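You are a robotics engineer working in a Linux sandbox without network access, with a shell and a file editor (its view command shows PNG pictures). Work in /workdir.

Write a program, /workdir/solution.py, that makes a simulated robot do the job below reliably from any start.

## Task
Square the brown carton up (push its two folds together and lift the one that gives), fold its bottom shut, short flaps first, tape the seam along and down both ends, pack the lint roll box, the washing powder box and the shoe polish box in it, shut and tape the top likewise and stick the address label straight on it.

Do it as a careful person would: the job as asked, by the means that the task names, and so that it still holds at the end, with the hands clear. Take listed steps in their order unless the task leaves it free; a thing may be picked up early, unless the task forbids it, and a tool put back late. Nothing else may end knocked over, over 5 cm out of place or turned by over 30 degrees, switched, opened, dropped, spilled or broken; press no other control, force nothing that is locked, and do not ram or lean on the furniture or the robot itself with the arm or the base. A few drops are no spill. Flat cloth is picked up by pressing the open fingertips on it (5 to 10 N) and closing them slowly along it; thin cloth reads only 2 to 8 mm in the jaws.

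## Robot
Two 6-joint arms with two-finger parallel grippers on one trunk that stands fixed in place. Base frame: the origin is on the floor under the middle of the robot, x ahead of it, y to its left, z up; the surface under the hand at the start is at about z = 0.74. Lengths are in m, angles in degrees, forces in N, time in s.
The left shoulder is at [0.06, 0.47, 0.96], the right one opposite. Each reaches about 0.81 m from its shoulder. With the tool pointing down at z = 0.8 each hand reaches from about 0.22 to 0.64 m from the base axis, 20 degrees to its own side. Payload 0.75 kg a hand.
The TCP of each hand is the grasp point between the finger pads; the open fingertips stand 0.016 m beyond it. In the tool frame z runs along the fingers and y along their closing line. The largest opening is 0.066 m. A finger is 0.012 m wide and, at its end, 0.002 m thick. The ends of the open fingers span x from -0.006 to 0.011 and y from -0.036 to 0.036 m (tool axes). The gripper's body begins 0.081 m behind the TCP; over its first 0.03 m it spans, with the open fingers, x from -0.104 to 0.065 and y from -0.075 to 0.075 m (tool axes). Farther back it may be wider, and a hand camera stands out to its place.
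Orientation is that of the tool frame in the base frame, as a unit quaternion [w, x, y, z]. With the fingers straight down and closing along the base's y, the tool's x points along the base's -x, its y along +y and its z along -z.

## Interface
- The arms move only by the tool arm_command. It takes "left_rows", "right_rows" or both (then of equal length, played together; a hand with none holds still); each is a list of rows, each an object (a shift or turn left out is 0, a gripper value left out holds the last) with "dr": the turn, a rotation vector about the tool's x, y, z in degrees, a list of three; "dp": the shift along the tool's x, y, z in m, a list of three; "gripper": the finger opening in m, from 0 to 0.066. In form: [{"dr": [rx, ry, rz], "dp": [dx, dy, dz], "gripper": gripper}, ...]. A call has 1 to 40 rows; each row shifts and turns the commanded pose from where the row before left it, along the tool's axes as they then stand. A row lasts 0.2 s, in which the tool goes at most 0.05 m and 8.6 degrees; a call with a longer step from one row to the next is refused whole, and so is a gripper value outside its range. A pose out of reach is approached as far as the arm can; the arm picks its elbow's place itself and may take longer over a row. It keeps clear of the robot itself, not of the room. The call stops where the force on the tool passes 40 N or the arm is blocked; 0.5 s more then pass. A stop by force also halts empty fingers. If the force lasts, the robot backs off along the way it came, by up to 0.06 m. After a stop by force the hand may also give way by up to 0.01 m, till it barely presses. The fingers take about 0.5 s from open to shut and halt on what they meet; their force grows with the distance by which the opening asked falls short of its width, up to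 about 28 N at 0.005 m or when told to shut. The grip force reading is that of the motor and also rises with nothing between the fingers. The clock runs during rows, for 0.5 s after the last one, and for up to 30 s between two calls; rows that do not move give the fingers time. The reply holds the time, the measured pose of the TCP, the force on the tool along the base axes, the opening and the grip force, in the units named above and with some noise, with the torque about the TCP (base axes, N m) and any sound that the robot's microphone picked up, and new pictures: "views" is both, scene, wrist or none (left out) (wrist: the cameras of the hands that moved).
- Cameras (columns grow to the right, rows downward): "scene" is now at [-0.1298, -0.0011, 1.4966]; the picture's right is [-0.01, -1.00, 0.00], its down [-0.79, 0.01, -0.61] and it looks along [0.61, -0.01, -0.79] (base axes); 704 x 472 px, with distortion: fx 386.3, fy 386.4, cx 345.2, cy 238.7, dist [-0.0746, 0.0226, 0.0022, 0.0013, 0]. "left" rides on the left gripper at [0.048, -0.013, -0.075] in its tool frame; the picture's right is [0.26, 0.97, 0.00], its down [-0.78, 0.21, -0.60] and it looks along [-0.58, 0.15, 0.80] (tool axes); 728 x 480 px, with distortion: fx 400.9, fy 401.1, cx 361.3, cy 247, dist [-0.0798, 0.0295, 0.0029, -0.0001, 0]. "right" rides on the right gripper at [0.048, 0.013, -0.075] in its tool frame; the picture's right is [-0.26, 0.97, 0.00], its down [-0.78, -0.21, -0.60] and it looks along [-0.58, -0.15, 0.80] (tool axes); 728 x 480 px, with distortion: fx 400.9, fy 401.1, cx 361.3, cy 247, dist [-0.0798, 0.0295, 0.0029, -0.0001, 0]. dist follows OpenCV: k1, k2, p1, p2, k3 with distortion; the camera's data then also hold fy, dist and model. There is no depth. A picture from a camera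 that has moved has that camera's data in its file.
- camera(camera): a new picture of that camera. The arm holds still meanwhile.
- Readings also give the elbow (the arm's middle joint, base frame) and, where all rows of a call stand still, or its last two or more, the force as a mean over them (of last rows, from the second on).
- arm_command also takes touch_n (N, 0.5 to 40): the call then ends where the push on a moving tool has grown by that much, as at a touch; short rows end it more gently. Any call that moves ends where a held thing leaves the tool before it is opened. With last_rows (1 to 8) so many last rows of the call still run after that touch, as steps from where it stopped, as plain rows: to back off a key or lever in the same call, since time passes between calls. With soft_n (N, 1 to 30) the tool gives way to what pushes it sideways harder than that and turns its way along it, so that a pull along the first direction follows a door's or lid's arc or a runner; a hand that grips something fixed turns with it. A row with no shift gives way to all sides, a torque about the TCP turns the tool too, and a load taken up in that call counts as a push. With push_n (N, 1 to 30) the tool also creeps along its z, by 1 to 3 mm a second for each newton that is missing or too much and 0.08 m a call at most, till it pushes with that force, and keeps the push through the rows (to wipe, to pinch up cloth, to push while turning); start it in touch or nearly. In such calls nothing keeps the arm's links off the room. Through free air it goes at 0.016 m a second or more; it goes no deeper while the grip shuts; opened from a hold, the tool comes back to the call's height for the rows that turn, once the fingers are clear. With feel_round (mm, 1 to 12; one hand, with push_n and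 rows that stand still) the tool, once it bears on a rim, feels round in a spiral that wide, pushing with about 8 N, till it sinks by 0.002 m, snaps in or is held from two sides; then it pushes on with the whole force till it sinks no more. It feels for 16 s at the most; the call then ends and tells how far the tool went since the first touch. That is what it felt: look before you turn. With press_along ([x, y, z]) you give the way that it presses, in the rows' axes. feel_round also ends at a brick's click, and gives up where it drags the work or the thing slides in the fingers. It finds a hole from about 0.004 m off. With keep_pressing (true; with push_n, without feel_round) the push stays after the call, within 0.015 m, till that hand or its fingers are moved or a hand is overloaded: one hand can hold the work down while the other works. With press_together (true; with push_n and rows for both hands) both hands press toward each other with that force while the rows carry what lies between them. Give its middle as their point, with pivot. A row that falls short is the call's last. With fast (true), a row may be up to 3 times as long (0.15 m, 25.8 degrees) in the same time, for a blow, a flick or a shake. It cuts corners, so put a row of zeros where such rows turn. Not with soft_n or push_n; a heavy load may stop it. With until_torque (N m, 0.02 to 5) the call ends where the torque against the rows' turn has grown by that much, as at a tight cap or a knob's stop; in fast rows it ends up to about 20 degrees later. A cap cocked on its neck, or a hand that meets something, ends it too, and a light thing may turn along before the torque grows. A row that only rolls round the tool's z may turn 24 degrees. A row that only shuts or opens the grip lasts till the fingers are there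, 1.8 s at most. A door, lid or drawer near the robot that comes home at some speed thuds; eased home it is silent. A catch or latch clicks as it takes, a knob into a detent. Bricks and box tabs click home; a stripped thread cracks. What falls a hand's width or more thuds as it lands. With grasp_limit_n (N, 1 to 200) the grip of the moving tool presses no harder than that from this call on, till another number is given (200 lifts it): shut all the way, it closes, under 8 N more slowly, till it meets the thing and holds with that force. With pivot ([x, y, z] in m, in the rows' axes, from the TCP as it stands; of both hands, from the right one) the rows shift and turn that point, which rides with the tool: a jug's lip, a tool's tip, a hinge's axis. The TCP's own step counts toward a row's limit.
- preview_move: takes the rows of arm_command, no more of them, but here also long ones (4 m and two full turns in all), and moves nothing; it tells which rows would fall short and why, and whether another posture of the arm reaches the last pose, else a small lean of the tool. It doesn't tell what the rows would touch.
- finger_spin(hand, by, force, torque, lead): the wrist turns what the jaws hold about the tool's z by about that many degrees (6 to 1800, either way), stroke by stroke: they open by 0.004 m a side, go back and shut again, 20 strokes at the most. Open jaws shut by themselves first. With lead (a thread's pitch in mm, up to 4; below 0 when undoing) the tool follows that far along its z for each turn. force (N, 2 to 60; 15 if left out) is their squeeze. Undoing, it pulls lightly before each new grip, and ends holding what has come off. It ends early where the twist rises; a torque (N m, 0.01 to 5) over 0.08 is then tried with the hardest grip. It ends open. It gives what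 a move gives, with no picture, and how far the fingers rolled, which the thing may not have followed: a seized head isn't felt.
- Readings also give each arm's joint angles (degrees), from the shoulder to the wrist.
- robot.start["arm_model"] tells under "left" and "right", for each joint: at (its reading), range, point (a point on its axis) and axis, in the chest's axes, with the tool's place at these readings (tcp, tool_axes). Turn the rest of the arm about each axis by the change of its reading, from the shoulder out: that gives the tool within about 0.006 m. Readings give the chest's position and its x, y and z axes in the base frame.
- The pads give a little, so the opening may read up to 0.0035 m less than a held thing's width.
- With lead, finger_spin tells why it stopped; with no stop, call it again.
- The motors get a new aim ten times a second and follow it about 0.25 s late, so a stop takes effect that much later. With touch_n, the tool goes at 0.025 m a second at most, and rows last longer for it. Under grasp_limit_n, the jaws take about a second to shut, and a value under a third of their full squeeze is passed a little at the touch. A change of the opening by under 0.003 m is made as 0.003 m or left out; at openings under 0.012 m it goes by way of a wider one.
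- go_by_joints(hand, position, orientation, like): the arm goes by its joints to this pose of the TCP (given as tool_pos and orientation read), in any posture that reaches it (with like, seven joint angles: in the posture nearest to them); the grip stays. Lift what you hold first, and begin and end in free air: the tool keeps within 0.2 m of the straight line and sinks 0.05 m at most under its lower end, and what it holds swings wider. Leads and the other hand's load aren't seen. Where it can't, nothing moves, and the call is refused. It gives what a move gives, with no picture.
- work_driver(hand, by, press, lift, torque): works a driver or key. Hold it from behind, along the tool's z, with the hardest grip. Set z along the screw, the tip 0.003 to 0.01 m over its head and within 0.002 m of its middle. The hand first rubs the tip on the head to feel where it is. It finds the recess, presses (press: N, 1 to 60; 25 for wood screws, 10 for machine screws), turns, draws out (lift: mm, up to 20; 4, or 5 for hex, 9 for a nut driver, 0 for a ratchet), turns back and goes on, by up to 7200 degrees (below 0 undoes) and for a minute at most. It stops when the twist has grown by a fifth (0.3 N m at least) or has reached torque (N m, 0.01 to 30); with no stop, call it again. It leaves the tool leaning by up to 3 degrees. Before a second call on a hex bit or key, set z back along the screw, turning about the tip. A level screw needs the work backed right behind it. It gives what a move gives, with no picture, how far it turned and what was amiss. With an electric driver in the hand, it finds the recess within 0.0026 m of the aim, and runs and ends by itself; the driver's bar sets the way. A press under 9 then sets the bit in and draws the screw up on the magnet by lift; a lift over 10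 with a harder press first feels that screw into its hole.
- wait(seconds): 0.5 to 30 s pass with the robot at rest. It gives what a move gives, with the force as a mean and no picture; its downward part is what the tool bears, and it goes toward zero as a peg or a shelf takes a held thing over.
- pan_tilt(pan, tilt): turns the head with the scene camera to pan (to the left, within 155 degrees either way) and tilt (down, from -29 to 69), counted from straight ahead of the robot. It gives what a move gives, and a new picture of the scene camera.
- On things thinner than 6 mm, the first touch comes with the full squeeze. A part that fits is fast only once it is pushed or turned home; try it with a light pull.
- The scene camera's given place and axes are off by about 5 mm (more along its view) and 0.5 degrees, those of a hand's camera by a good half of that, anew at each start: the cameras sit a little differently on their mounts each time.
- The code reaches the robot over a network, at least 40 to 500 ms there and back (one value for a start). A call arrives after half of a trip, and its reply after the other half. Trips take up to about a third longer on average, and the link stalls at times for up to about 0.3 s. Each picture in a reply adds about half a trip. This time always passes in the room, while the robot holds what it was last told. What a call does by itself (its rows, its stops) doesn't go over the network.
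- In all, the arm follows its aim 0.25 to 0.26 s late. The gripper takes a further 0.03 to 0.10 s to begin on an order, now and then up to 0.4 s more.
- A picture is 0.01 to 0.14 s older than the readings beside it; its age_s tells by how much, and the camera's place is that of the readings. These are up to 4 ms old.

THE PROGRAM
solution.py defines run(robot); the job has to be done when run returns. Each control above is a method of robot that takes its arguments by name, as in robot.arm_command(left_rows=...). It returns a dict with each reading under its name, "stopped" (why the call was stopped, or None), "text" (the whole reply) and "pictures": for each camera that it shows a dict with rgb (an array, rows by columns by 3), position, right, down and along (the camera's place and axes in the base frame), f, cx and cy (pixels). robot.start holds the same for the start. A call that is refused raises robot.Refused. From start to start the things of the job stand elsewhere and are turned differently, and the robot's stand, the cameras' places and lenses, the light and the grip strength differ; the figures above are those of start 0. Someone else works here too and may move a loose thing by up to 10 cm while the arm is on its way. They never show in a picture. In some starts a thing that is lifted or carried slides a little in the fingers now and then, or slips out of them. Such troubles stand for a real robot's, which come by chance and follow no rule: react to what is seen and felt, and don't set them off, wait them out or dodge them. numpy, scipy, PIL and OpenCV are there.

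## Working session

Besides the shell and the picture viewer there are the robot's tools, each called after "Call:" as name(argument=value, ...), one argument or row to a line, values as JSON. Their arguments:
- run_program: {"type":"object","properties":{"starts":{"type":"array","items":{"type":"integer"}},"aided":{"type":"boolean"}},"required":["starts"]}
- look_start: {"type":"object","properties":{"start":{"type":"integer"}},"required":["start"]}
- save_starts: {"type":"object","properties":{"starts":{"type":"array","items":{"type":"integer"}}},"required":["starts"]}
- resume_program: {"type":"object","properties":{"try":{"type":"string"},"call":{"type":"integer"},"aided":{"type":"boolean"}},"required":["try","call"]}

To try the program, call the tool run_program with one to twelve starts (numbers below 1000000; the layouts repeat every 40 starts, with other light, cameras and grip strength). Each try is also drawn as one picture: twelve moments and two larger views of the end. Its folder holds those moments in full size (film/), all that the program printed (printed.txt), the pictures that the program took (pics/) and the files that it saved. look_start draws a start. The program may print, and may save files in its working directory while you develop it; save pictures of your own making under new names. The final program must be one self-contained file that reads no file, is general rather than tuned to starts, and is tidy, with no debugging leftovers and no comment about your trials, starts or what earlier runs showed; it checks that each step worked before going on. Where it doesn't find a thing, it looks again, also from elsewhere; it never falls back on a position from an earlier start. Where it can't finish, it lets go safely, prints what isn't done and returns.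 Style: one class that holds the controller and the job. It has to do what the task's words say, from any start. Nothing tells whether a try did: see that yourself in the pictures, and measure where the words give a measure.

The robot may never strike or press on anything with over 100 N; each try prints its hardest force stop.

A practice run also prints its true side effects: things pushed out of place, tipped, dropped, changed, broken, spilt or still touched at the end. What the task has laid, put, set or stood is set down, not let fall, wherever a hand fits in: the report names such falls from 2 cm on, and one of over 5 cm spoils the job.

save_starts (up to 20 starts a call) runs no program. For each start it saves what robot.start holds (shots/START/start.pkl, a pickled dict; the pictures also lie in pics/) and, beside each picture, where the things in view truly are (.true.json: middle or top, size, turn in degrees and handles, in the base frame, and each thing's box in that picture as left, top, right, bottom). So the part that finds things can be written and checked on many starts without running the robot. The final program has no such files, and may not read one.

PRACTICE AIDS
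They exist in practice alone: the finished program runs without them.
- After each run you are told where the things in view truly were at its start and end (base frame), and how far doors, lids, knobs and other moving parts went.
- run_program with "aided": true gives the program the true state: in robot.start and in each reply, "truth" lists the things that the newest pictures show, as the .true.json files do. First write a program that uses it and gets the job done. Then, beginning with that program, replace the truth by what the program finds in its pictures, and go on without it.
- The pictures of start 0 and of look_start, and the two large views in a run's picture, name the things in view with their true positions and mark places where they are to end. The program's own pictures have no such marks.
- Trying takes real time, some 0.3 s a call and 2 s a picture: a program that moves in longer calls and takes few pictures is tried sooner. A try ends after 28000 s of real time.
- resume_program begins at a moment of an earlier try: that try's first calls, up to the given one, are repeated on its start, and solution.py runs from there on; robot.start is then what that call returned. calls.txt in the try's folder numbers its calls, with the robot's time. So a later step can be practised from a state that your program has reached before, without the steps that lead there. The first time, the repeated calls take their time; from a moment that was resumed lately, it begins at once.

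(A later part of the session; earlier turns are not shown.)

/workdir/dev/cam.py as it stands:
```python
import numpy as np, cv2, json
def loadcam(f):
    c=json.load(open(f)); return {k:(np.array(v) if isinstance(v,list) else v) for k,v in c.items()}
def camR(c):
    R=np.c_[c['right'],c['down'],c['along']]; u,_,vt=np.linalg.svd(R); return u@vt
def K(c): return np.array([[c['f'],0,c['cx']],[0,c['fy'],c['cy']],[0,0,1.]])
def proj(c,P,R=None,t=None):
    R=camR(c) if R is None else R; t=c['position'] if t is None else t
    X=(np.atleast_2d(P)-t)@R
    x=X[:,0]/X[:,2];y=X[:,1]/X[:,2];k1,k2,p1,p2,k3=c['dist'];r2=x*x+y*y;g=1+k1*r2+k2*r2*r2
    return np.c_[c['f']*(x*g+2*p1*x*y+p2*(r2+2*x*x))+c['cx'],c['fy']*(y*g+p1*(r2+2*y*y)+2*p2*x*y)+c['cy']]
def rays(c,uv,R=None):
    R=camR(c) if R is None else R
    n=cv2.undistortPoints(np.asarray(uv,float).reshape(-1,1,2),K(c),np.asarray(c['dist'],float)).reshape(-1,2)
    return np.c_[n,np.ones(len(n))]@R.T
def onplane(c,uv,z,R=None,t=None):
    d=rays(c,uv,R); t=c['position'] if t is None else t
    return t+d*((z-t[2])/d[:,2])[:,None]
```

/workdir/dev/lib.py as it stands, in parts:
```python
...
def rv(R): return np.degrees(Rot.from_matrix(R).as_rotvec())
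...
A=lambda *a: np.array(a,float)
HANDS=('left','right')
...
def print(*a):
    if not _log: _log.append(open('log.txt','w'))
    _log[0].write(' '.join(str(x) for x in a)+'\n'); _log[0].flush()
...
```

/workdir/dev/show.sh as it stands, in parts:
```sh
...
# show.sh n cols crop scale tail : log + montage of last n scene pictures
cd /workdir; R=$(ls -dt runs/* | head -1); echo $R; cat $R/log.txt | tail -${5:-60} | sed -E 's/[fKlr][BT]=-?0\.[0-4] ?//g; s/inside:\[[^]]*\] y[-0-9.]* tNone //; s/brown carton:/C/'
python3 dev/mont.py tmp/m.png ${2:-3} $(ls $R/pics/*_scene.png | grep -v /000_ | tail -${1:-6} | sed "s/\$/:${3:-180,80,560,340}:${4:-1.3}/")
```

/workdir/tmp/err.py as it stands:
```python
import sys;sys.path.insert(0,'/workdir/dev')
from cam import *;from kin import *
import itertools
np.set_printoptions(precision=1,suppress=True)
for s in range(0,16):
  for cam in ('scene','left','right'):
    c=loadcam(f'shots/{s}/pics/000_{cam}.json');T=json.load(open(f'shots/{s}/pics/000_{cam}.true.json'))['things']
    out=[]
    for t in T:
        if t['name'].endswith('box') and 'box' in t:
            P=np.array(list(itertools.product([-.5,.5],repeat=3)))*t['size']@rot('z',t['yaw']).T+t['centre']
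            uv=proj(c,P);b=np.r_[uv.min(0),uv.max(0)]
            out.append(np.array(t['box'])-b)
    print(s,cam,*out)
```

```bash
cd /workdir; cat > dev/fit.py <<'E'
import sys; sys.path.insert(0,'/workdir/dev')
from err import *
def gtorque(h,q):
    s=SG[h]; S=np.array([0.06,-s*0.47,0.96]); P,R,E,W=fk(h,q); J=jac(h,q); ax=J[3:].T; pt=[S,S,E,W,W,W]
    ms=[(0.8,(S+E)/2,2),(0.9,(E+W)/2,3),(0.85,W+R@A(-.012,0,.085),6)]
    return np.array([sum(ax[j]@np.cross(c-pt[j],-9.81*m*Z) for m,c,k in ms if j<k) for j in range(6)])
def data(run,h):
    cal=pickle.load(open(run+'/cal.pkl','rb')); R,tt,R0,t0,P,cnt=pickle.load(open(run+'/ba.pkl','rb'))
    return [(e[1],e[2],R[i]@R0[i].T,tt[i],t0[i],gtorque(h,e[1]),(e[3]-e[1]+180)%360-180) for i,e in enumerate(cal) if e[0]==h and cnt[i]>50]
def design(h,D,feat):
    Am=[];b=[]
    for q,(p,Rt),dR,t,t0,g,lag in D:
        J=jac(h,q); J[:3]+=np.cross(J[3:].T,t0-p).T; J[:3]*=np.radians(1)*1000/5
        cols=[J,np.block([[Rt/5,np.zeros((3,3))],[np.zeros((3,3)),Rt]]),np.block([[np.eye(3)/5,np.cross(np.eye(3),t0-A(.4,0,.8)).T*17.45/5],[np.zeros((3,3)),np.eye(3)]])]+[J*f(g,lag) for f in feat]
        Am.append(np.hstack(cols)); b.append(np.r_[(t-t0)*1000/5,rv(dR)])
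    return np.vstack(Am),np.concatenate(b)
if __name__=='__main__':
  for run in ('runs/071_start0','runs/071_start8','runs/071_start18'):
    for h in HANDS:
        D=data(run,h)
        for name,feat in (('off',[]),('sag',[lambda g,l:g]),('sag+sgn',[lambda g,l:g,lambda g,l:np.tanh(g/.05)]),('+lag',[lambda g,l:g,lambda g,l:np.tanh(g/.05),lambda g,l:np.sign(l)])):
            Am,b=design(h,D,feat); pr=np.r_[[1/3]*6,[1/3]*3,[1/.3]*3,[1/5]*3,[1/.5]*3,[1/2]*6*len(feat)]*.15
            x=np.linalg.solve(Am.T@Am+np.diag(pr**2),Am.T@b); r=(b-Am@x).reshape(-1,6)
            print(run[-2:],h[0],name,'mm %.1f deg %.2f'%(r[:,:3].std()*5,r[:,3:].std()),*([x[:6].round(1),x[6:12].round(1),x[18:].round(2)] if name in('off','sag+sgn') else []))
E
python3 dev/fit.py
```

```text
t0 l off mm 0.6 deg 0.08 [-0.1 -0.2  0.1 -0.8  1.5  0. ] [-3.7 -1.4  4.5 -0.1  0.2  0. ] []
t0 l sag mm 0.6 deg 0.07
t0 l sag+sgn mm 0.6 deg 0.07 [-0.1 -0.1  0.1 -0.8  1.5  0. ] [-3.7 -1.4  4.6 -0.1  0.2  0. ] [ 0.   -0.01  0.01  0.03 -0.08 -0.55  0.    0.07  0.03  0.02  0.04  0.09]
t0 l +lag mm 0.6 deg 0.07
t0 r off mm 0.6 deg 0.09 [-0.5 -0.8 -0.3  2.6  2.   0.3] [-0.5  1.1  2.1 -0.2  0.1 -0. ] []
t0 r sag mm 0.6 deg 0.09
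t0 r sag+sgn mm 0.6 deg 0.09 [-0.5 -0.5 -0.   2.6  2.   0.3] [-0.5  1.1  2.1 -0.2  0.1 -0. ] [ 0.    0.   -0.06 -0.05  0.09 -0.52  0.   -0.23 -0.01  0.02 -0.03  0.03]
t0 r +lag mm 0.6 deg 0.09
t8 l off mm 0.7 deg 0.08 [-0.2  0.3 -0.4  1.9 -2.1 -0.7] [ 1.5 -0.2  0.1 -0.2  0.2  0. ] []
t8 l sag mm 0.7 deg 0.08
t8 l sag+sgn mm 0.7 deg 0.07 [-0.2  0.3 -0.3  1.9 -2.1 -0.7] [ 1.5 -0.2  0.2 -0.2  0.2  0. ] [ 0.    0.01 -0.   -0.05  0.36 -0.37  0.   -0.07 -0.13  0.06 -0.1   0.09]
t8 l +lag mm 0.7 deg 0.07
t8 r off mm 0.5 deg 0.05 [-0.6 -0.2  0.2  0.5  0.5  1.5] [-1.9 -3.7 -0.5  0.1 -0.2  0. ] []
t8 r sag mm 0.5 deg 0.05
t8 r sag+sgn mm 0.5 deg 0.05 [-0.6 -0.1  0.3  0.5  0.5  1.5] [-2.  -3.8 -0.4  0.1 -0.2  0. ] [ 0.   -0.   -0.05  0.07 -0.04  0.11  0.   -0.04  0.13 -0.01  0.04 -0.02]
t8 r +lag mm 0.5 deg 0.05
18 l off mm 0.9 deg 0.27 [-1.1  0.   0.5  3.1  1.6  0.4] [-3.4  0.4  6.   0.2  0.   0. ] []
18 l sag mm 0.9 deg 0.25
18 l sag+sgn mm 0.9 deg 0.23 [-1.1 -0.1  0.6  3.2  1.6  0.4] [-3.4  0.4  6.   0.2  0.   0. ] [ 0.   -0.02 -0.07  0.15 -0.04 -0.17  0.    0.35  0.27 -0.05  0.02 -0.  ]
18 l +lag mm 0.9 deg 0.23
18 r off mm 0.6 deg 0.04 [ 0.2 -0.1  0.5 -0.3 -0.2  1.2] [-2.7 -4.9  4.5 -0.4 -0.1  0. ] []
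18 r sag mm 0.5 deg 0.04
18 r sag+sgn mm 0.5 deg 0.04 [ 0.2 -0.   0.4 -0.3 -0.2  1.2] [-2.7 -4.9  4.5 -0.4 -0.1  0. ] [ 0.   -0.   -0.03 -0.04 -0.02 -0.33  0.   -0.02  0.17  0.   -0.02  0.01]
18 r +lag mm 0.5 deg 0.04
```

```bash
cd /workdir; for r in 014 017 020 030 031 034 044; do echo "#### $r"; tail -n +4 runs/${r}_start0/solution.py; done | cut -c1-240
```

```text
#### 014
    d=Dev(robot)
    d.head(0,52)
    x=0.38; T=0.74
    R={'right':frame(A(0,sn(20),-cs(20)),x=-X),'left':frame(A(0,-sn(40),-cs(40)),x=-X)}
    tip={'right':A(0.0025,-0.033,0.016),'left':A(0.0025,-0.002,0.016)}
    y={'left':0.130,'right':-0.270}
    for z in (0.9,0.76): d.go(**{h:at([x,y[h],z],R[h],tip[h]) for h in HANDS},gl=0.0,gr=0.066,quiet=True)
    z0={}
    tp=lambda h:d.pose(h)[0]+d.pose(h)[1]@tip[h]
    for h in HANDS:
        d.touch(h,[0,0,-0.045]); z0[h]=tp(h)[2]
    print(z0)
    goal={'left':A(x,0.116,z0['left']),'right':A(x,-0.258,z0['right']+0.008)}
    off={h:A(0,0,0) for h in HANDS}
    def servo(F,n=2,a=0,say=True):
        for i in range(n):
            d.go(**{h:d.loaded(h,*at(goal[h]+off[h],R[h],tip[h]),F*A(0,SG[h]*cs(a),-sn(a)*(h=='right'))-Z*6*(h=='left'),tip[h]) for h in HANDS},v=0.005,hold=2,quiet=True)
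            for h in HANDS:
                e=goal[h]-tp(h)
                if i==n-1: print(F,h,'err',np.round(e*1000,1),d.r.get(h+'_mean force'))
                if a==0: off[h]+=e*A(.7,0,.7*(h=='right'))
    servo(0,3); d.look()
    goal['left'][1]=0.114;goal['right'][1]=-0.254
    for F in (4,10,18): servo(F,1)
    d.look()
    c=goal['right']+A(0,0.15,-0.005)
    for th,F in ((6,18),(12,18),(20,15),(30,12),(45,10),(60,10),(75,10),(85,10),(92,10)):
        goal['right']=c+0.15*A(0,-cs(th),sn(th)); servo(F,1,np.degrees(np.arctan2(.15*sn(th),.22+.15*cs(th)))); d.look()
    d.rel('right',[0,-0.06,0.04]); d.look()
    d.take(robot.wait(seconds=10)); d.look()
#### 017
    d=Dev(robot,('014_start0',31))
    tip=A(0.0025,-0.033,0.016)
    p,R=d.pose('right'); t=p+R@tip; print(t)
    pl,Rl=d.pose('left')
    d.go(left=(pl+A(0,0.0,0.0),Rl),right=(p+A(0,0.003,-0.004),R),v=0.01)
    d.touch('right',[0,0,-0.035]); d.look()
    d.rel('left',[0,0.06,0.03]); d.rel('left',[0,0.1,0.2]); d.look()
    p,R=d.cmd['right']; th0=d.truth['left wall']['now']
    arc=lambda th:(p+0.15*A(0,cs(th0)-cs(th),sn(th)-sn(th0)),R)
    for th in (100,110,120,135):
        d.go(right=[arc(th-5),arc(th)],v=0.01); d.look()
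    for th in (120,105,90,75,60):
        q,R=arc(th); d.go(right=(q+Z*0.008,R),v=0.01); d.look()
    d.rel('right',[0,-0.05,0.06]); d.look()
#### 020
    d=Dev(robot,('017_start0',38))
    d.rel('right',[0,0,-0.004])
    tip=A(0.0025,-0.033,0.016); p,R=d.pose('right'); t=p+R@tip
    for a,F in ((12,5),(4,5),(-3,6),(-4,18)):
        d.go(right=d.loaded('right',*at(t,frame(A(0,sn(a),-cs(a)),x=-X),tip),A(0,0,-F),A(0,0,0.016)),w=3)
    d.look()
    tl=A(0.0025,0,0.016)
    H=A(0.363,0.117,0.82)
    def P(a,r=0.055):
        u=np.clip(a/90,0,1)
        R=frame(A(0.4,-0.87,-0.35)*(1-u)+u*A(0.85,-0.45,-0.3),x=-Z)
        return at(H+A(-r*cs(a),-r*sn(a),0),R,tl)
    p,R=P(-30)
    d.jgo('left',p+A(0,0.03,0.1),R); d.go(left=(p,R))
    def arc(a0,a1):
        d.go(left=[P(a) for a in np.linspace(a0,a1,int(abs(a1-a0)/10)+2)],v=0.01,quiet=True)
    a0=-30
    for a in (60,90,120,145):
        arc(a0,a); d.look(); a0=a-85; arc(a,a0); d.look()
    arc(a0,0); d.look()
#### 030
    d=Dev(robot,('020_start0',44))
    d.go(left=(A(0.35,0.45,1.05),DOWN),quiet=True)
    p,R=d.pose('right'); 
    # carry the top over to the left
    for th in (100,110,120,135,150,165,178):
        q=p+0.15*A(0,-cs(th),sn(th)-1)
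        d.go(right=d.loaded('right',q,R,A(0,3,-16),A(0,0,0.016)),v=0.01,hold=1); d.look()
    for i in range(4):
        d.rel('right',[0,-0.02,0.05],v=0.01); d.look()
#### 031
    d=Dev(robot,('030_start0',51))
    p,R=d.pose('right'); 
    for dy,z in ((-0.02,0.85),(-0.04,0.825),(-0.05,0.80),(-0.05,0.775),(-0.05,0.766)):
        d.go(right=d.loaded('right',A(p[0]-0.01,p[1]+dy,z),R,A(0,0,-6),A(0,0,0.016)),v=0.01,hold=1); d.look()
    for i in range(4):
        d.rel('right',[0,-0.02,0.05],v=0.01); d.look()
    d.take(robot.wait(seconds=10)); d.look()
#### 034
    d=Dev(robot,('031_start0',71))
    c=d.truth['brown carton']; M=rot('z',c['yaw']+90); C=np.array(c['centre'])+A(0,0,0.077)
    G=C+M@A(-0.126+0.022,0,0.077)
    def RR(M,e): return M@rot('y',e)@frame(X,x=-Y)
    R=RR(M,35)
    d.jgo('right',G-R[:,2]*0.05-X*0.03,R,gr=0.066)
    d.go(right=(G,R),v=0.015); d.look()
    d.go(gr=0,hold=4); d.look()
    G1=A(0.44,-0.08,0.74+0.252-0.022+0.04)
    for a,e in ((20,50),(40,70),(60,90),(75,105),(90,112)):
        u=a/90; x=G[0]+(G1[0]-G[0])*u**2*0.7
        d.go(right=(A(x,G[1]+(G1[1]-G[1])*u,0.74+0.23*sn(a)+0.155*cs(a)+0.03*u+0.04*u**4),RR(M,e)),v=0.015,w=4); d.look()
    p,R=d.cmd['right']; p[2]=0.74+0.227
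    d.go(right=(p,R),v=0.008); d.look()
    d.go(right=(p,RR(M,92)),w=3); d.look()
    d.go(gr=0.04,hold=3); d.rel('right',[0,0,0.08]); d.look()
    print(d.truth['brown carton'])
#### 044
    d=Dev(robot,('034_start0',93))
    k=d.truth['back bottom flap']; a=unit(k['axis']); a=a*np.sign(a[1]); up=unit(np.array(k['centre'])-k['pivot'])
    G=np.array(k['pivot'])+up*0.055-a*0.06; R=frame(-up+a*0.4,x=a)
    c,f,a=boxframe(d); T=rot('z',90-np.degrees(np.arctan2(a[1],a[0]))); G2=A(0.34,0,c[2])+T@(G-c)
    P=[(G+up*0.05,R),(G,R),(G2+Z*0.006,T@R),(G2+up*0.06,T@R)]
    begin(d,'right',P,gr=0.05); d.go(right=P[1],v=0.015); d.go(gr=0,hold=4); d.go(right=P[2],v=0.01,w=3); d.go(gr=0.04,hold=3); d.go(right=P[3]); park(d,'right',gr=0); d.look()
    for h in ('left','right'):
        c,f,a=boxframe(d); u=a*SG[h]; H=c-u*0.11
        def Q(th,dz=0):
            e=th*0.5
            return at(H+u*0.075*sn(th)+Z*(0.075*cs(th)+dz),frame(u*cs(e)-Z*sn(e),x=-u*sn(e)-Z*cs(e)),A(0.017,0,-0.012))
        P=[Q(0,0.04),Q(0,-0.012)]+[Q(t,np.interp(t,(0,30),(-0.012,-0.003))) for t in range(10,100,10)]+[Q(60,0.02),Q(50,0.06)]
        begin(d,h,P,**{'g'+h[0]:0})
        for p in P[1:]:
            d.go(**{h:p},v=0.005,quiet=True,views='scene'); d.say(d.r['truth']); print('    ',d.r[h+'_force'],(d.cmd[h][0]-d.pose(h)[0]).round(4))
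        park(d,h); d.look()
    c,f,a=boxframe(d); h='right'; e=41
    R=frame(a*cs(e)-Z*sn(e),x=Z)
    B=lambda z: at(c+a*0.074+f*0.035+Z*z,R,A(-0.006,0,0.016))
    P=[B(0.11),B(0.04),B(0.02),B(0.0),B(-0.008)]
    begin(d,h,P)
    for p in P[1:]:
        d.go(**{h:p},v=0.005,quiet=True,views='scene'); d.say(d.r['truth']); print('    ',d.r[h+'_force'],(d.cmd[h][0]-d.pose(h)[0]).round(4))
```

```bash
cd /workdir; for r in 048 051 053 054 055; do echo "#### $r"; tail -n +4 runs/${r}_start0/solution.py; done | cut -c1-240; cat runs/031_start0/log.txt | sed -E 's/[fKlr][BT]=-?0\.[0-4] ?//g; s/inside:\[[^]]*\] y[-0-9.]* tNone //; s/brown carton:/C/' | cut -c1-170 | tail -32; python3 dev/lay.py
```

```text
#### 048
    d=Dev(robot,('044_start0',101))
    def step(**k):
        ok=d.go(v=0.006,w=5,quiet=True,views='scene',**k); d.say(d.r['truth']); print('    ',*[(d.r[h+'_force'],((d.cmd[h][0]-d.pose(h)[0])*1000).round()) for h in HANDS])
        if not ok: raise SystemExit
    c,f,a=boxframe(d)
    def RR(h,e,roll=0):
        u=a*SG[h]; return frame(u*cs(e)-Z*sn(e),x=-u*sn(e)-Z*cs(e))@rot('z',roll)
    yi=np.sign(RR('left',0)[:,1]@f)
    def short(h,lat,y):
        u=a*SG[h]; H=c-u*0.11+f*lat
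        Q=lambda th,dz: at(H+u*0.075*sn(th)+Z*(0.075*cs(th)+dz),RR(h,th*0.15),A(0.014,y,-0.004))
        return [Q(0,0.04),Q(0,-0.008)]+[Q(t,np.interp(t,(0,30),(-0.008,-0.002))) for t in range(10,80,10)]+[at(H+Z*z,RR(h,e),A(0.021,y,s)) for z,e,s in ((0.012,15,-0.05),(0.0,22,-0.035),(-0.012,32,-0.028))]
    PL=short('left',-0.035,yi*0.038); PR=short('right',0.035,0)
    u=-a; H=c-u*0.11-f*0.035
    sw=[at(H+Z*(np.interp(r,(0,45,90,110),(0.019,0.018,0.007,0.01))-0.012),RR('left',32,-yi*r),A(0.0025,yi*0.042,-0.028)) for r in range(10,111,10)]
    F=c-u*0.11-f*0.076+Z*0.004
    dn=[at(F+u*0.03+(f*sn(t)+Z*cs(t))*0.058+(Z*sn(t)-f*cs(t))*0.004+Z*z,RR('left',50,-yi*r),A(0.0025,-yi*0.033,0.014)) for t,r,z in ((50,100,0),(65,95,0),(80,90,0),(90,90,-0.015))]
    begin(d,'left',PL+sw+dn,gl=0.066); begin(d,'right',PR,gr=0)
    for l,r in zip(PL[1:],PR[1:]): step(left=l,right=r)
    for l in sw[1::2]+sw[-1:]+dn: step(left=l)
#### 051
    d=Dev(robot,('048_start0',114))
    c,f,a=boxframe(d)
    p,R=d.cmd['left']; step(d,left=(p+Z*0.03+a*0.02,R)); step(d,left=[(p+Z*0.05+a*0.09,R),(p+Z*0.17+a*0.09+f*0.08,R)],v=0.02)
    c,f,a=boxframe(d); u=-a; H=c-u*0.11+f*0.02
    R=frame(f*sn(12)-Z*cs(12),x=-f); yi=np.sign(R[:,1]@u)
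    P=[at(H+u*0.042+Z*0.12,R,A(0.0025,yi*0.033,0.014))]+[at(H+(u*sn(t)+Z*cs(t))*0.05+Z*0.003,R,A(0.0025,yi*0.033,0.014)) for t in (50,75,95,115,135)]
    begin(d,'left',[(P[0][0]+Z*0.04+a*0.06,R)]+P); step(d,left=P[0],v=0.02)
    for l in P[1:]: step(d,left=l)
    step(d,left=at(H+u*0.001-Z*0.04,R,A(0.0025,0,0.014)))
    step(d,gl=0,hold=6,grasp_limit_n=10)
    step(d,gl=0.066,hold=3)
    step(d,left=P[3]); step(d,left=P[0],v=0.015)
#### 053
    d=Dev(robot,('051_start0',128))
    def longflap(h,side,t0,s=0.04,y=45):
        c,f,a=boxframe(d); u=a*SG[h]; n=-f*side; K=c-u*(0.11-s)-n*0.076+Z*0.004; g=u*cs(y)+n*sn(y)
        RR=lambda e: frame(g*cs(e)-Z*sn(e),x=-Z)
        Q=lambda t,dz: at(K+(n*sn(t)+Z*cs(t))*0.075+Z*dz,RR(max(t,0)*0.2),A(0.016,0,-0.012))
        return [Q(t0,0.04),Q(t0,-0.01)]+[Q(t,np.interp(t,(10,40),(-0.01,-0.003))) for t in range(t0+10,76,10)]+[at(K+n*r+Z*z,RR(e),A(0.006,0,0.014)) for r,z,e in ((0.066,0.008,25),(0.058,-0.008,35))]
    P=longflap('left',-1,0)
    d.rel('left',(0,0.1,0.04),gl=0,quiet=True)
    begin(d,'left',P)
    for l in P[1:]: step(d,left=l)
    c,f,a=boxframe(d)
    p,R=d.cmd['right']; step(d,right=(p+Z*0.025-a*0.01,R)); step(d,right=(p+Z*0.11-a*0.09,R),v=0.02)
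    P=longflap('right',1,-16)
    begin(d,'right',P)
    for r in P[1:]: step(d,right=r)
    d.go(left=(d.cmd['left'][0]+A(0,0.02,0.1),d.cmd['left'][1]),right=(d.cmd['right'][0]+A(0,-0.02,0.1),d.cmd['right'][1]),v=0.01,quiet=True)
    park(d,'left'); park(d,'right'); d.look()
#### 054
    d=Dev(robot,('053_start0',154))
    c,f,a=boxframe(d); u=a; n=-f; K=c-u*0.06-n*0.076+Z*0.004; g=u*cs(45)+n*sn(45)
    RR=lambda e: frame(g*cs(e)-Z*sn(e),x=-Z)
    p,R=d.cmd['right']
    step(d,right=(p+Z*0.035-n*0.01,R))
    T=lambda t,r,e: at(K+(n*sn(t)+Z*cs(t))*r+(Z*sn(t)-n*cs(t))*0.004,RR(e),A(0.006,0,0.014))
    step(d,right=(T(10,0.058,35)[0]+Z*0.04,RR(35)))
    for t in (15,30,45,60,75,90,100): step(d,right=T(t,0.058,35))
    d.go(left=(d.cmd['left'][0]+A(-0.03,0.02,0.07),d.cmd['left'][1]),right=(d.cmd['right'][0]+A(0.03,-0.02,0.07),d.cmd['right'][1]),v=0.01,quiet=True)
    d.look()
    d.rel('right',(0,-0.1,0.08),quiet=True); d.rel('left',(0,0.08,0.06),quiet=True)
    park(d,'right'); d.look()
    c,f,a=boxframe(d)
    R=frame(-a*cs(45)-Z*sn(45),x=-Z); P=[at(c+a*0.06+Z*z,R,A(0.006,0,0.014)) for z in (0.1,0.05,0.03,0.01,-0.008)]
    begin(d,'left',P,gl=0.066)
    for l,g in zip(P[1:],(0.066,0.06,0.05,0.05)): step(d,left=l,gl=g)
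    d.look(); takegun(d); d.head(-15,40); d.look(); guntool(d)
#### 055
    d=Dev(robot,('053_start0',154))
    c,f,a=boxframe(d); u=a; n=-f; K=c-u*0.06-n*0.076+Z*0.004; g=u*cs(45)+n*sn(45)
    RR=lambda e: frame(g*cs(e)-Z*sn(e),x=-Z)
    p,R=d.cmd['left']
    step(d,left=(p+Z*0.016,R)); step(d,left=(p+Z*0.016-f*0.035,R)); step(d,left=(p-f*0.035,R))
    p,R=d.cmd['right']
    step(d,right=(p+Z*0.035-n*0.01,R))
    T=lambda t,r,e: at(K+(n*sn(t)+Z*cs(t))*r+(Z*sn(t)-n*cs(t))*0.004,RR(e),A(0.006,0,0.014))
    step(d,right=(T(10,0.05,35)[0]+Z*0.04,RR(35)))
    for t in (15,45,75,90,105): step(d,right=T(t,0.05,35))
    p,R=d.cmd['left']
    for t,dl in ((75,Z*0.025-f*0.002),(45,Z*0.045-f*0.015),(25,Z*0.06-f*0.03)): step(d,right=T(t,0.05,35),left=(p+dl,R))
    d.rel('right',(0,-0.1,0.12),quiet=True); d.rel('left',(0.05,0.08,0.08),quiet=True)
    park(d,'right'); d.look()
    c,f,a=boxframe(d)
    R=frame(-a*cs(45)-Z*sn(45),x=-Z); P=[at(c+a*0.06+Z*z,R,A(0.006,0,0.014)) for z in (0.1,0.05,0.03,0.01,-0.008)]
    begin(d,'left',P,gl=0.066)
    for l,g in zip(P[1:],(0.066,0.06,0.05,0.05)): step(d,left=l,gl=g)
    d.look(); takegun(d); d.head(-15,40); d.look(); guntool(d)
#52 r [0.3764 0.0061 0.864 ] lag [ -7.3 -14.  -23.3] [-3.7  2.5 -0. ] F [6.3, 11.3, 15.1] w 0.0659 q [57 50 48 -2 80 56]
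#53 T Kw=45.0 C[0.396, -0.028, 0.742] y-92.0 t0 lT=0.5 lw=135.0 rw=135.0
#54 r [0.3736 0.0032 0.8665] lag [0. 0. 0.] [0. 0. 0.] F [0.2, 0.5, 4.0] w 0.0656 q [57 46 56 -2 73 55]
     ['stopped in row 5 (right hand): the force on the tool passed its limit at 40 N (the readings are from after the stop)']
#55 T Kw=45.0 C[0.396, -0.03, 0.742] y-92.0 t0 lT=0.5 lw=135.0 rw=135.0
#56 r [0.373  0.0019 0.8677] lag [0. 0. 0.] [0. 0. 0.] F [1.3, 2.0, 4.4] w 0.0654 q [57 43 60 -1 69 54]
     ['stopped in row 8 (right hand): the force on the tool passed its limit at 44 N (the readings are from after the stop)']
#57 T Kw=45.0 C[0.395, -0.03, 0.742] y-92.0 t0 lT=0.5 lw=135.0 rw=135.0
#58 r [0.3734 0.002  0.8681] lag [0. 0. 0.] [0. 0. 0.] F [-0.9, -0.4, 6.3] w 0.0659 q [57 43 61 -1 68 55]
     ['stopped in row 8 (right hand): the force on the tool passed its limit at 58 N (the readings are from after the stop)']
#59 T Kw=45.0 C[0.395, -0.03, 0.742] y-92.0 t0 lT=0.5 lw=135.0 rw=135.0
#60 r [0.3734 0.0017 0.8686] lag [0. 0. 0.] [0. 0. 0.] F [-1.0, -1.4, 4.7] w 0.0659 q [57 42 62 -1 67 55]
     ['stopped in row 7 (right hand): the force on the tool passed its limit at 46 N (the readings are from after the stop)']
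#61 T Kw=45.0 C[0.395, -0.03, 0.742] y-92.0 t0 lT=0.5 lw=135.0 rw=135.0
#62 r [ 0.3745 -0.0164  0.9079] lag [-1.1 -1.9 10.7] [ 0.7 -0.3 -0.1] F [5.0, 7.1, -0.5] w 0.0659 q [56 37 63 -1 71 54]
#63 T Kw=73.6 C[0.392, -0.024, 0.742] y-94.0 t0 lT=0.5 lw=106.4 rw=106.4
#64 r [ 0.3739 -0.0387  0.9559] lag [-0.5  0.4 12.7] [ 1.1 -0.5 -0.2] F [0.7, 2.1, -2.3] w 0.0659 q [54 32 64 -1 77 52]
#65 T Kw=87.7 C[0.392, -0.024, 0.742] y-94.0 t0 lT=0.5 lw=92.3 rw=92.3
#66 r [ 0.3738 -0.0592  1.005 ] lag [-0.4  0.9 13.6] [ 1.1 -0.8 -0.1] F [-0.1, 1.5, -2.9] w 0.0659 q [53 28 62  0 84 51]
#67 T Kw=87.7 C[0.392, -0.024, 0.742] y-94.0 t0 lT=0.5 lw=92.3 rw=92.3
#68 r [ 0.3752 -0.0777  1.0557] lag [-1.8 -0.6 12.9] [ 1.1 -0.8 -0.1] F [-0.3, 1.7, -2.4] w 0.0659 q [51 25 56  0 92 49]
#69 T Kw=87.7 C[0.392, -0.024, 0.742] y-94.0 t0 lT=0.5 lw=92.3 rw=92.3
#71 T Kw=87.7 C[0.392, -0.024, 0.742] y-94.0 t0 lT=0.5 lw=92.3 rw=92.3
```

View /workdir/tmp/lay.png

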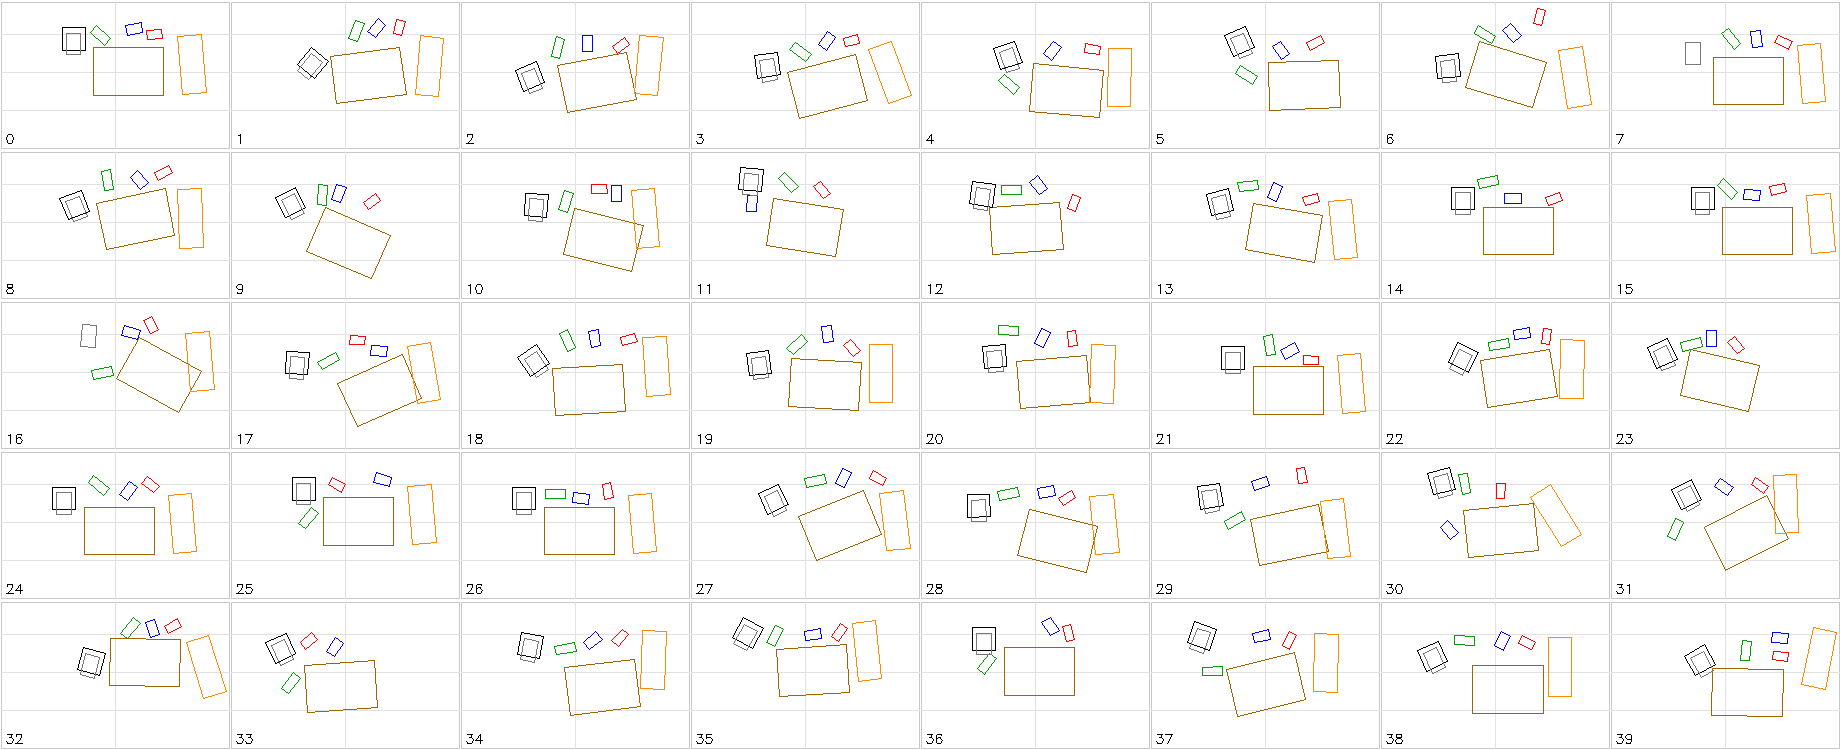

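```bash
cd /workdir; grep -l sqpose runs/*/solution.py; for r in $(grep -l sqpose runs/*/solution.py | tail -1); do tail -n +4 $r | cut -c1-200; cat $(dirname $r)/log.txt | sed -E 's/[fKlr][BT]=-?0\.[0-4] ?//g; s/inside:\[[^]]*\] y[-0-9.]* tNone //; s/brown carton:/C/' | cut -c1-150 | tail -30; done; cat dev/topview.py | head -30
```

```text
runs/032_start0/solution.py
    d=Dev(robot,('031_start0',71))
    c=d.truth['brown carton']; M=rot('z',c['yaw']+90); C=np.array(c['centre'])+A(0,0,0.077)
    g=A(0,0,0.02)
    P=lambda C,M,gap,F=0:{h:d.loaded(h,*sqpose(C+M@g,M,h,30,45,gap),M[:,1]*SG[h]*F,A(0,0,0.016)) for h in HANDS}
    for h in HANDS: d.jgo(h,*P(C+Z*0.12,M,0.17)[h],gl=0.066,gr=0.066)
    d.go(**P(C,M,0.14)); d.look()
    d.go(**P(C,M,0.114),v=0.005)
    d.go(**P(C,M,0.113,7),v=0.003,hold=2); d.look()
    C1=A(0.36,-0.03,0.93)
    d.go(**P(C+Z*0.06,M,0.113,7),v=0.01); d.look()
    for a in (22,45,67,90):
        d.go(**P(C1,rot('y',a),0.113,7),v=0.01,w=4); d.look()
    C2=A(0.36,-0.03,0.74+0.126)
    d.go(**P(C2,rot('y',90),0.113,7),v=0.005); d.look()
    d.go(**P(C2,rot('y',90),0.16),v=0.005); d.look()
    d.go(**P(C2+Z*0.1,rot('y',90),0.22)); d.look()
    print(d.truth)
#76 l [0.387  0.1027 0.8419] lag [6.7 0.1 4.3] [ 0.2 -1.1  0.1] F [-2.6, 2.7, 2.0] w 0.0656 q [ 35  31 124 -47 -51 -29]
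#76 r [ 0.3769 -0.15    0.85  ] lag [-0.9  0.2 -3.8] [-0.5  0.2 -0.1] F [-2.4, -2.4, 2.9] w 0.0659 q [ 33  26 136 -36 -55 -38]
#77 l [0.386  0.099  0.8428] lag [ -5.2 -10.7   6.7] [-0.5 -1.1 -2. ] F [-2.9, 8.2, 3.1] w 0.0656 q [ 36  31 124 -46 -50 -30]
#77 r [ 0.3758 -0.1477  0.8491] lag [-8.2 10.3  0.6] [0.2 0.2 1.4] F [-1.9, -7.0, 2.3] w 0.0659 q [ 33  26 136 -36 -55 -38]
#78 T Kw=100.1 C[0.398, -0.02, 0.749] y-90.0 t4 lT=0.5 lw=79.9 rw=79.9
#79 l [0.3789 0.0886 0.8952] lag [ 1.7 -0.1 14.1] [-0.4 -1.2 -0.3] F [2.5, -0.4, -2.7] w 0.0656 q [ 37  22 124 -54 -45 -20]
#79 r [ 0.3721 -0.14    0.907 ] lag [-4.7  2.3  2.6] [-0.4 -0.2  0.1] F [3.8, 0.0, -4.3] w 0.0659 q [ 34  15 135 -43 -46 -28]
#80 T Kw=115.8 C[0.402, -0.013, 0.774] y-89.0 t17 lT=0.5 lw=64.2 rw=64.2
#81 l [0.348  0.0848 0.9437] lag [ 4.6  0.2 17.3] [-0.9 -1.8  0. ] F [0.9, 0.6, -2.9] w 0.0656 q [ 39  11 122 -78 -36  30]
#81 r [ 0.353  -0.1467  0.9531] lag [1.4 1.4 7.5] [ 0.3 -0.7 -0.3] F [0.5, 0.4, -3.2] w 0.0659 q [ 30   5 129 -84 -43  28]
#82 T Kw=105.4 C[0.382, 0.007, 0.742] y-90.0 t0 lT=0.5 lw=74.6 rw=74.6
#83 l [0.3572 0.0843 0.9518] lag [6.3 0.4 5.5] [-0.2 -0.5 -0. ] F [-4.5, 1.9, 0.7] w 0.0656 q [ 35  15 113 -98 -47  64]
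#83 r [ 0.3638 -0.1463  0.9583] lag [ 1.5  1.5 -1.3] [-0.7 -0.  -0. ] F [-4.2, -1.2, -0.2] w 0.0659 q [  26   10  119 -100  -54   60]
#84 T Kw=105.4 C[0.382, 0.007, 0.742] y-90.0 t0 lT=0.5 lw=74.6 rw=74.6
#85 l [0.367  0.0833 0.9452] lag [5.  0.8 5. ] [-0.2 -1.   0.3] F [-4.2, 1.9, 0.1] w 0.0656 q [  31   23  104 -104  -61   87]
#85 r [ 0.3724 -0.1438  0.9516] lag [ 1.4 -0.4 -1.7] [-0.6  0.1 -0.4] F [-3.1, -0.9, 0.0] w 0.0659 q [  23   18  110 -106  -67   82]
#86 T Kw=105.4 C[0.382, 0.007, 0.742] y-90.0 t0 lT=0.5 lw=74.6 rw=74.6
#87 l [0.3712 0.0839 0.9336] lag [ 6.1 -0.   6.3] [-0.3 -0.8  0.4] F [-5.1, 2.1, 0.9] w 0.0656 q [  29   31   97 -103  -74  105]
#87 r [ 0.377  -0.1431  0.941 ] lag [ 2.2 -0.8 -1.4] [-0.5  0.4 -0.3] F [-3.9, -2.2, 0.4] w 0.0659 q [  22   27  102 -107  -79  100]
#88 T Kw=105.4 C[0.382, 0.007, 0.742] y-90.0 t0 lT=0.5 lw=74.6 rw=74.6
#89 l [0.3714 0.0793 0.875 ] lag [6.3 4.4 1.1] [ 0.6 -0.7  0.8] F [-0.9, -0.5, 2.6] w 0.0654 q [  29   39   96 -100  -73   96]
#89 r [ 0.3805 -0.1441  0.8793] lag [-1.   0.2 -3.6] [-0.4 -0.2 -0.4] F [-2.5, -1.0, 2.4] w 0.0659 q [  21   36  102 -106  -77   92]
#90 T Kw=144.9 C[0.38, 0.086, 0.742] y-88.0 t0 lT=0.5 lw=35.1 rw=35.1
#91 l [0.3821 0.1372 0.8613] lag [ 5.1  5.4 11.9] [ 0.  -1.8  0.1] F [5.5, -3.3, -3.4] w 0.0654 q [  22   38  102 -104  -75   93]
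#91 r [ 0.3889 -0.1988  0.8691] lag [-1.7 -3.8  4.1] [-0.7 -0.9 -0.1] F [4.1, 1.2, -3.0] w 0.0659 q [  14   36  105 -109  -80   89]
#92 T Kw=151.5 C[0.389, 0.153, 0.742] y-87.0 t0 lT=0.5 lw=28.5 rw=28.5
#93 l [0.3848 0.2004 0.9608] lag [ 2.4  2.2 12.4] [ 0.  -1.9 -0.2] F [6.2, -2.7, -2.8] w 0.0656 q [  14   23  105 -111  -85  102]
#93 r [ 0.3892 -0.2616  0.9647] lag [-2.  -1.   8.5] [-0.9 -1.3  0.1] F [2.3, 0.9, -3.2] w 0.0659 q [   5   22  106 -116  -91   98]
#94 T Kw=131.4 C[0.388, 0.153, 0.742] y-87.0 t0 lT=0.5 lw=48.6 rw=48.6
{'brown carton': {'name': 'brown carton', 'centre': [0.388, 0.153, 0.742], 'size': [0.22, 0.101, 0.004], 'yaw': -87.0, 'tilt': 0, 'foot_top_z': [0.74,
import sys; sys.path.insert(0,'/workdir/dev')
from cam import *
def top(f,z,c0,yaw,ext,res,R=None,t=None):
    c=loadcam(f.replace('.png','.json')); im=cv2.imread(f)
    a=np.radians(yaw); ex=np.array([np.cos(a),np.sin(a),0]); ey=np.array([-np.sin(a),np.cos(a),0])
    xs=np.arange(ext[1],ext[0],-res); ys=np.arange(ext[3],ext[2],-res)
    P=np.array([c0[0],c0[1],z])+xs[:,None,None]*ex+ys[None,:,None]*ey
    uv=proj(c,P.reshape(-1,3),R,t).reshape(len(xs),len(ys),2).astype(np.float32)
    o=cv2.remap(im,uv[...,0],uv[...,1],cv2.INTER_CUBIC)
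    for v in np.arange(-.3,.3,.02):
        r=int(round((ext[1]-v)/res)); cc=int(round((ext[3]-v)/res))
        cv2.line(o,(0,r),(12,r),(255,255,0)); cv2.putText(o,'%d'%round(v*1000),(14,r+4),0,.35,(255,255,0))
        cv2.line(o,(cc,0),(cc,12),(255,255,0)); cv2.putText(o,'%d'%round(v*1000),(cc-8,24),0,.35,(255,255,0))
    return o
if __name__=='__main__':
    o=[top(f'/workdir/runs/023_start0/pics/{n}_right.png',0.796,(0.444,-0.403),5,(-.17,.18,-.09,.09),.0004) for n in ('003','005','008')]
    cv2.imwrite('/workdir/tmp/m.png',np.hstack(o))
```

```bash
cd /workdir; cat > dev/fric.py <<'E'
from fit import *
for run in ('runs/071_start0','runs/071_start8','runs/071_start18'):
    cal=pickle.load(open(run+'/cal.pkl','rb'))
    for h in HANDS:
        E=[e for e in cal if e[0]==h]; Q=np.array([e[1] for e in E]); L=(np.array([e[3] for e in E])-Q+180)%360-180
        D=np.diff(Q,axis=0); L=L[1:]; G=np.array([gtorque(h,q) for q in Q[1:]]); o=[]
        for j in range(6):
            k=(np.abs(D[:,j])>4)&(np.abs(L[:,j])<6); s=np.sign(D[k,j]); Am=np.c_[s,G[k,j],s*np.abs(G[k,j]),np.ones(k.sum())]
            x=np.linalg.solve(Am.T@Am+np.diag([0,.05,.3,0]),Am.T@L[k,j]); o.append('%5.2f %5.2f %5.2f %5.2f (%.2f)'%(*x,(L[k,j]-Am@x).std()))
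        print(run[-2:],h[0],' | '.join(o))
E
cd dev; (cd ..; python3 dev/fric.py); cd ..; python3 - <<'E'
import sys; sys.path.insert(0,'dev')
from fit import *
cal=pickle.load(open('runs/071_start8/cal.pkl','rb')); E=[e for e in cal if e[0]=='right']
for a,e in zip(E[:14],E[1:15]): print((e[1]-a[1]).round().astype(int),((e[3]-e[1]+180)%360-180).round(2),gtorque('right',e[1])[1:5].round(1))
E
python3 -c "
import pickle
s=pickle.load(open('/workdir/shots/8/start.pkl','rb')); print(s.keys()); print(s['arm_model']['right']); print(s['pictures']['scene'].keys(), s['chest position'],s['chest axes'])
import numpy as np
print(np.array([np.r_[s['chest position'],np.ravel(s['chest axes'])[[1,2,5]]] for s in (pickle.load(open(f'/workdir/shots/{n}/start.pkl','rb')) for n in range(40))]).std(0))"
```

```text
t0 l  0.08  0.00  0.00 -0.04 (0.28) | -0.01 -0.07  0.11 -0.04 (0.36) |  0.25 -0.19  0.03  0.60 (0.36) |  0.47  0.66 -0.36  0.06 (0.52) |  0.23  0.24 -0.50 -0.03 (0.41) | -0.03  2.18  0.01 -0.31 (0.82)
t0 r  0.06  0.00  0.00 -0.14 (0.22) |  0.93 -0.23 -0.06  0.99 (0.49) | -3.07 -0.81  0.85  3.22 (1.10) |  0.38  0.71 -0.35  0.09 (0.32) | -0.27  0.59  1.14 -0.09 (0.56) | -0.04 -0.96 -0.28 -0.23 (0.40)
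t8 l -0.06  0.00  0.00 -0.14 (0.59) |  0.35 -0.02 -0.02  0.14 (0.43) |  0.58  0.17 -0.05 -0.83 (0.45) |  0.46  0.78 -0.70 -0.08 (0.94) |  0.01 -0.07 -0.26 -0.22 (0.42) | -0.09  0.16 -0.34 -0.19 (0.97)
t8 r  0.16  0.00  0.00 -0.02 (0.40) |  0.33 -0.10  0.04 -0.12 (0.44) |  0.28 -0.18 -0.01  0.94 (0.84) |  0.38  1.37  0.28  0.19 (0.98) | -0.10  0.26 -0.01  0.09 (0.35) | -0.16  0.13 -0.18 -0.05 (0.92)
18 l  0.07  0.00  0.00 -0.15 (0.41) |  0.32 -0.00 -0.00 -0.17 (0.31) | -0.73 -0.48  0.25  1.75 (0.28) |  0.09  1.30  0.10 -0.09 (0.63) | -0.01  0.05 -0.20 -0.05 (0.32) | -0.13 -0.67  0.08 -0.00 (0.57)
18 r  0.08  0.00  0.00 -0.24 (0.21) |  0.19 -0.19  0.07  0.76 (0.23) | -0.26 -0.55  0.14  1.96 (0.36) |  0.46  0.70 -0.50  0.48 (0.49) | -0.06  0.43  0.23  0.10 (0.21) | -0.03 -1.01 -0.30 -0.33 (0.55)
[-66  42 -32  76  75 -81] [ 0.2   0.17 -0.15  1.07  0.2  -0.26] [ 8.2  3.4 -0.6 -0.2]
[ 33 -39  58  -2 -46 -58] [ 0.29 -1.15  0.15  0.81  0.26  0.19] [ 4.2  3.3 -0.5 -0.3]
[  8  -1   3  -3 -16   0] [ 0.23 -1.22  0.08  0.94  0.16  0.1 ] [ 4.2  3.3 -0.3 -0.2]
[  54    8   -8   22 -116  151] [ 0.16 -0.77 -1.24  0.85  0.09 -0.31] [4.9 3.2 0.5 0.4]
[ -26  -31   -1 -108  138 -159] [-0.69 -1.04 -0.9   1.    0.35 -0.84] [2.4 4.1 0.1 0.3]
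[  16   22  -21  156 -101   18] [-0.42 -0.39 -1.57  1.91 -0.13 -1.46] [ 5.   4.3  0.3 -0.4]
[  -8   10  -24 -179  134  -54] [-0.5  -0.61 -0.98  0.56  0.24 -0.67] [5.6 3.8 0.4 0. ]
[ -28   -7   19  191 -156  134] [-0.82 -1.23 -0.41  1.96 -0.36 -1.25] [ 5.3  4.1  0.2 -0.3]
[  -8  -19   21 -104  120  -61] [ 0.54 -1.06  0.69 -0.88 -0.24  1.27] [ 3.1  4.1 -0.5  0.1]
[  4  42 -48 -58  19 -94] [ 0.1  -0.8   1.4  -0.28 -0.14  0.27] [ 7.4  3.9 -0.   0.1]
[ 38 -23  46  -3 -49 150] [ 0.5  -1.39  0.73  0.28  0.36  1.17] [4.9 3.8 0.1 0.4]
[-21  -9  30  18 -71  87] [ 0.23 -1.65  0.72  1.22  1.11 -1.31] [3.4 3.3 0.1 0.7]
[ -21   -3  -25 -154   21 -172] [ 0.1  -1.17 -0.27 -3.46  0.02  2.73] [ 4.   4.2 -0.1 -0.4]
[ 14  28 -45 144 105 -17] [ 0.31 -0.19  1.22  0.43 -0.64 -0.26] [ 6.7  3.9 -0.   0.1]
dict_keys(['stopped', 'text', 'time', 'left_tool_pos', 'left_orientation', 'left_force', 'left_moment', 'left_width', 'left_finger_force', 'left_joint angles', 'left_elbow', 'right_tool_pos', 'right_orientation', 'right_force', 'right_moment', 'right_width', 'right_finger_force', 'right_joint angles', 'right_elbow', 'chest position', 'chest axes', 'head pan, tilt', 'pictures', 'arm_model'])
{'at': [-47.28, 2.43, 0.0, 97.14, -0.11, 82.08, -47.11], 'range': [[-175.0, 175.0], [-104.0, 70.0], [0.0, 0.0], [2.0, 178.0], [-175.0, 175.0], [-105.0, 126.0], [-175.0, 175.0]], 'point': [[0.06, -0.47, -0.0481], [0.06, -0.47, 0.0], [0.06, -0.47, 0.0], [0.109, -0.523, 0.2972], [0.2428, -0.6679, 0.264], [0.3097, -0.7404, 0.2474], [0.3075, -0.7383, 0.1427]], 'axis': [[0.0, 0.0, 1.0], [0.7347, 0.6784, 0.0], [0.0, 0.0, 0.0], [0.7347, 0.6784, 0.0], [0.669, -0.7245, -0.1661], [0.7344, 0.6787, -0.0019], [-0.0209, 0.0198, -0.9996]], 'slides': [False, False, False, False, False, False, False], 'tcp': [0.3056, -0.7364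, 0.0477], 'tool_axes': [[-0.9998, 0.0032, 0.0202], [0.0036, 0.9998, 0.0197], [-0.0201, 0.0198, -0.9996]]}
dict_keys(['position', 'right', 'down', 'along', 'f', 'cx', 'cy', 'fy', 'dist', 'model', 'age_s', 'rgb']) [0.0001, 0.0002, 0.9601] [[1.0, -0.0002, 0.0], [0.0002, 1.0, 0.0], [0.0, 0.0, 1.0]]
[1.40867846e-04 1.24096736e-04 1.05356538e-04 9.79795897e-05
 0.00000000e+00 0.00000000e+00]
```

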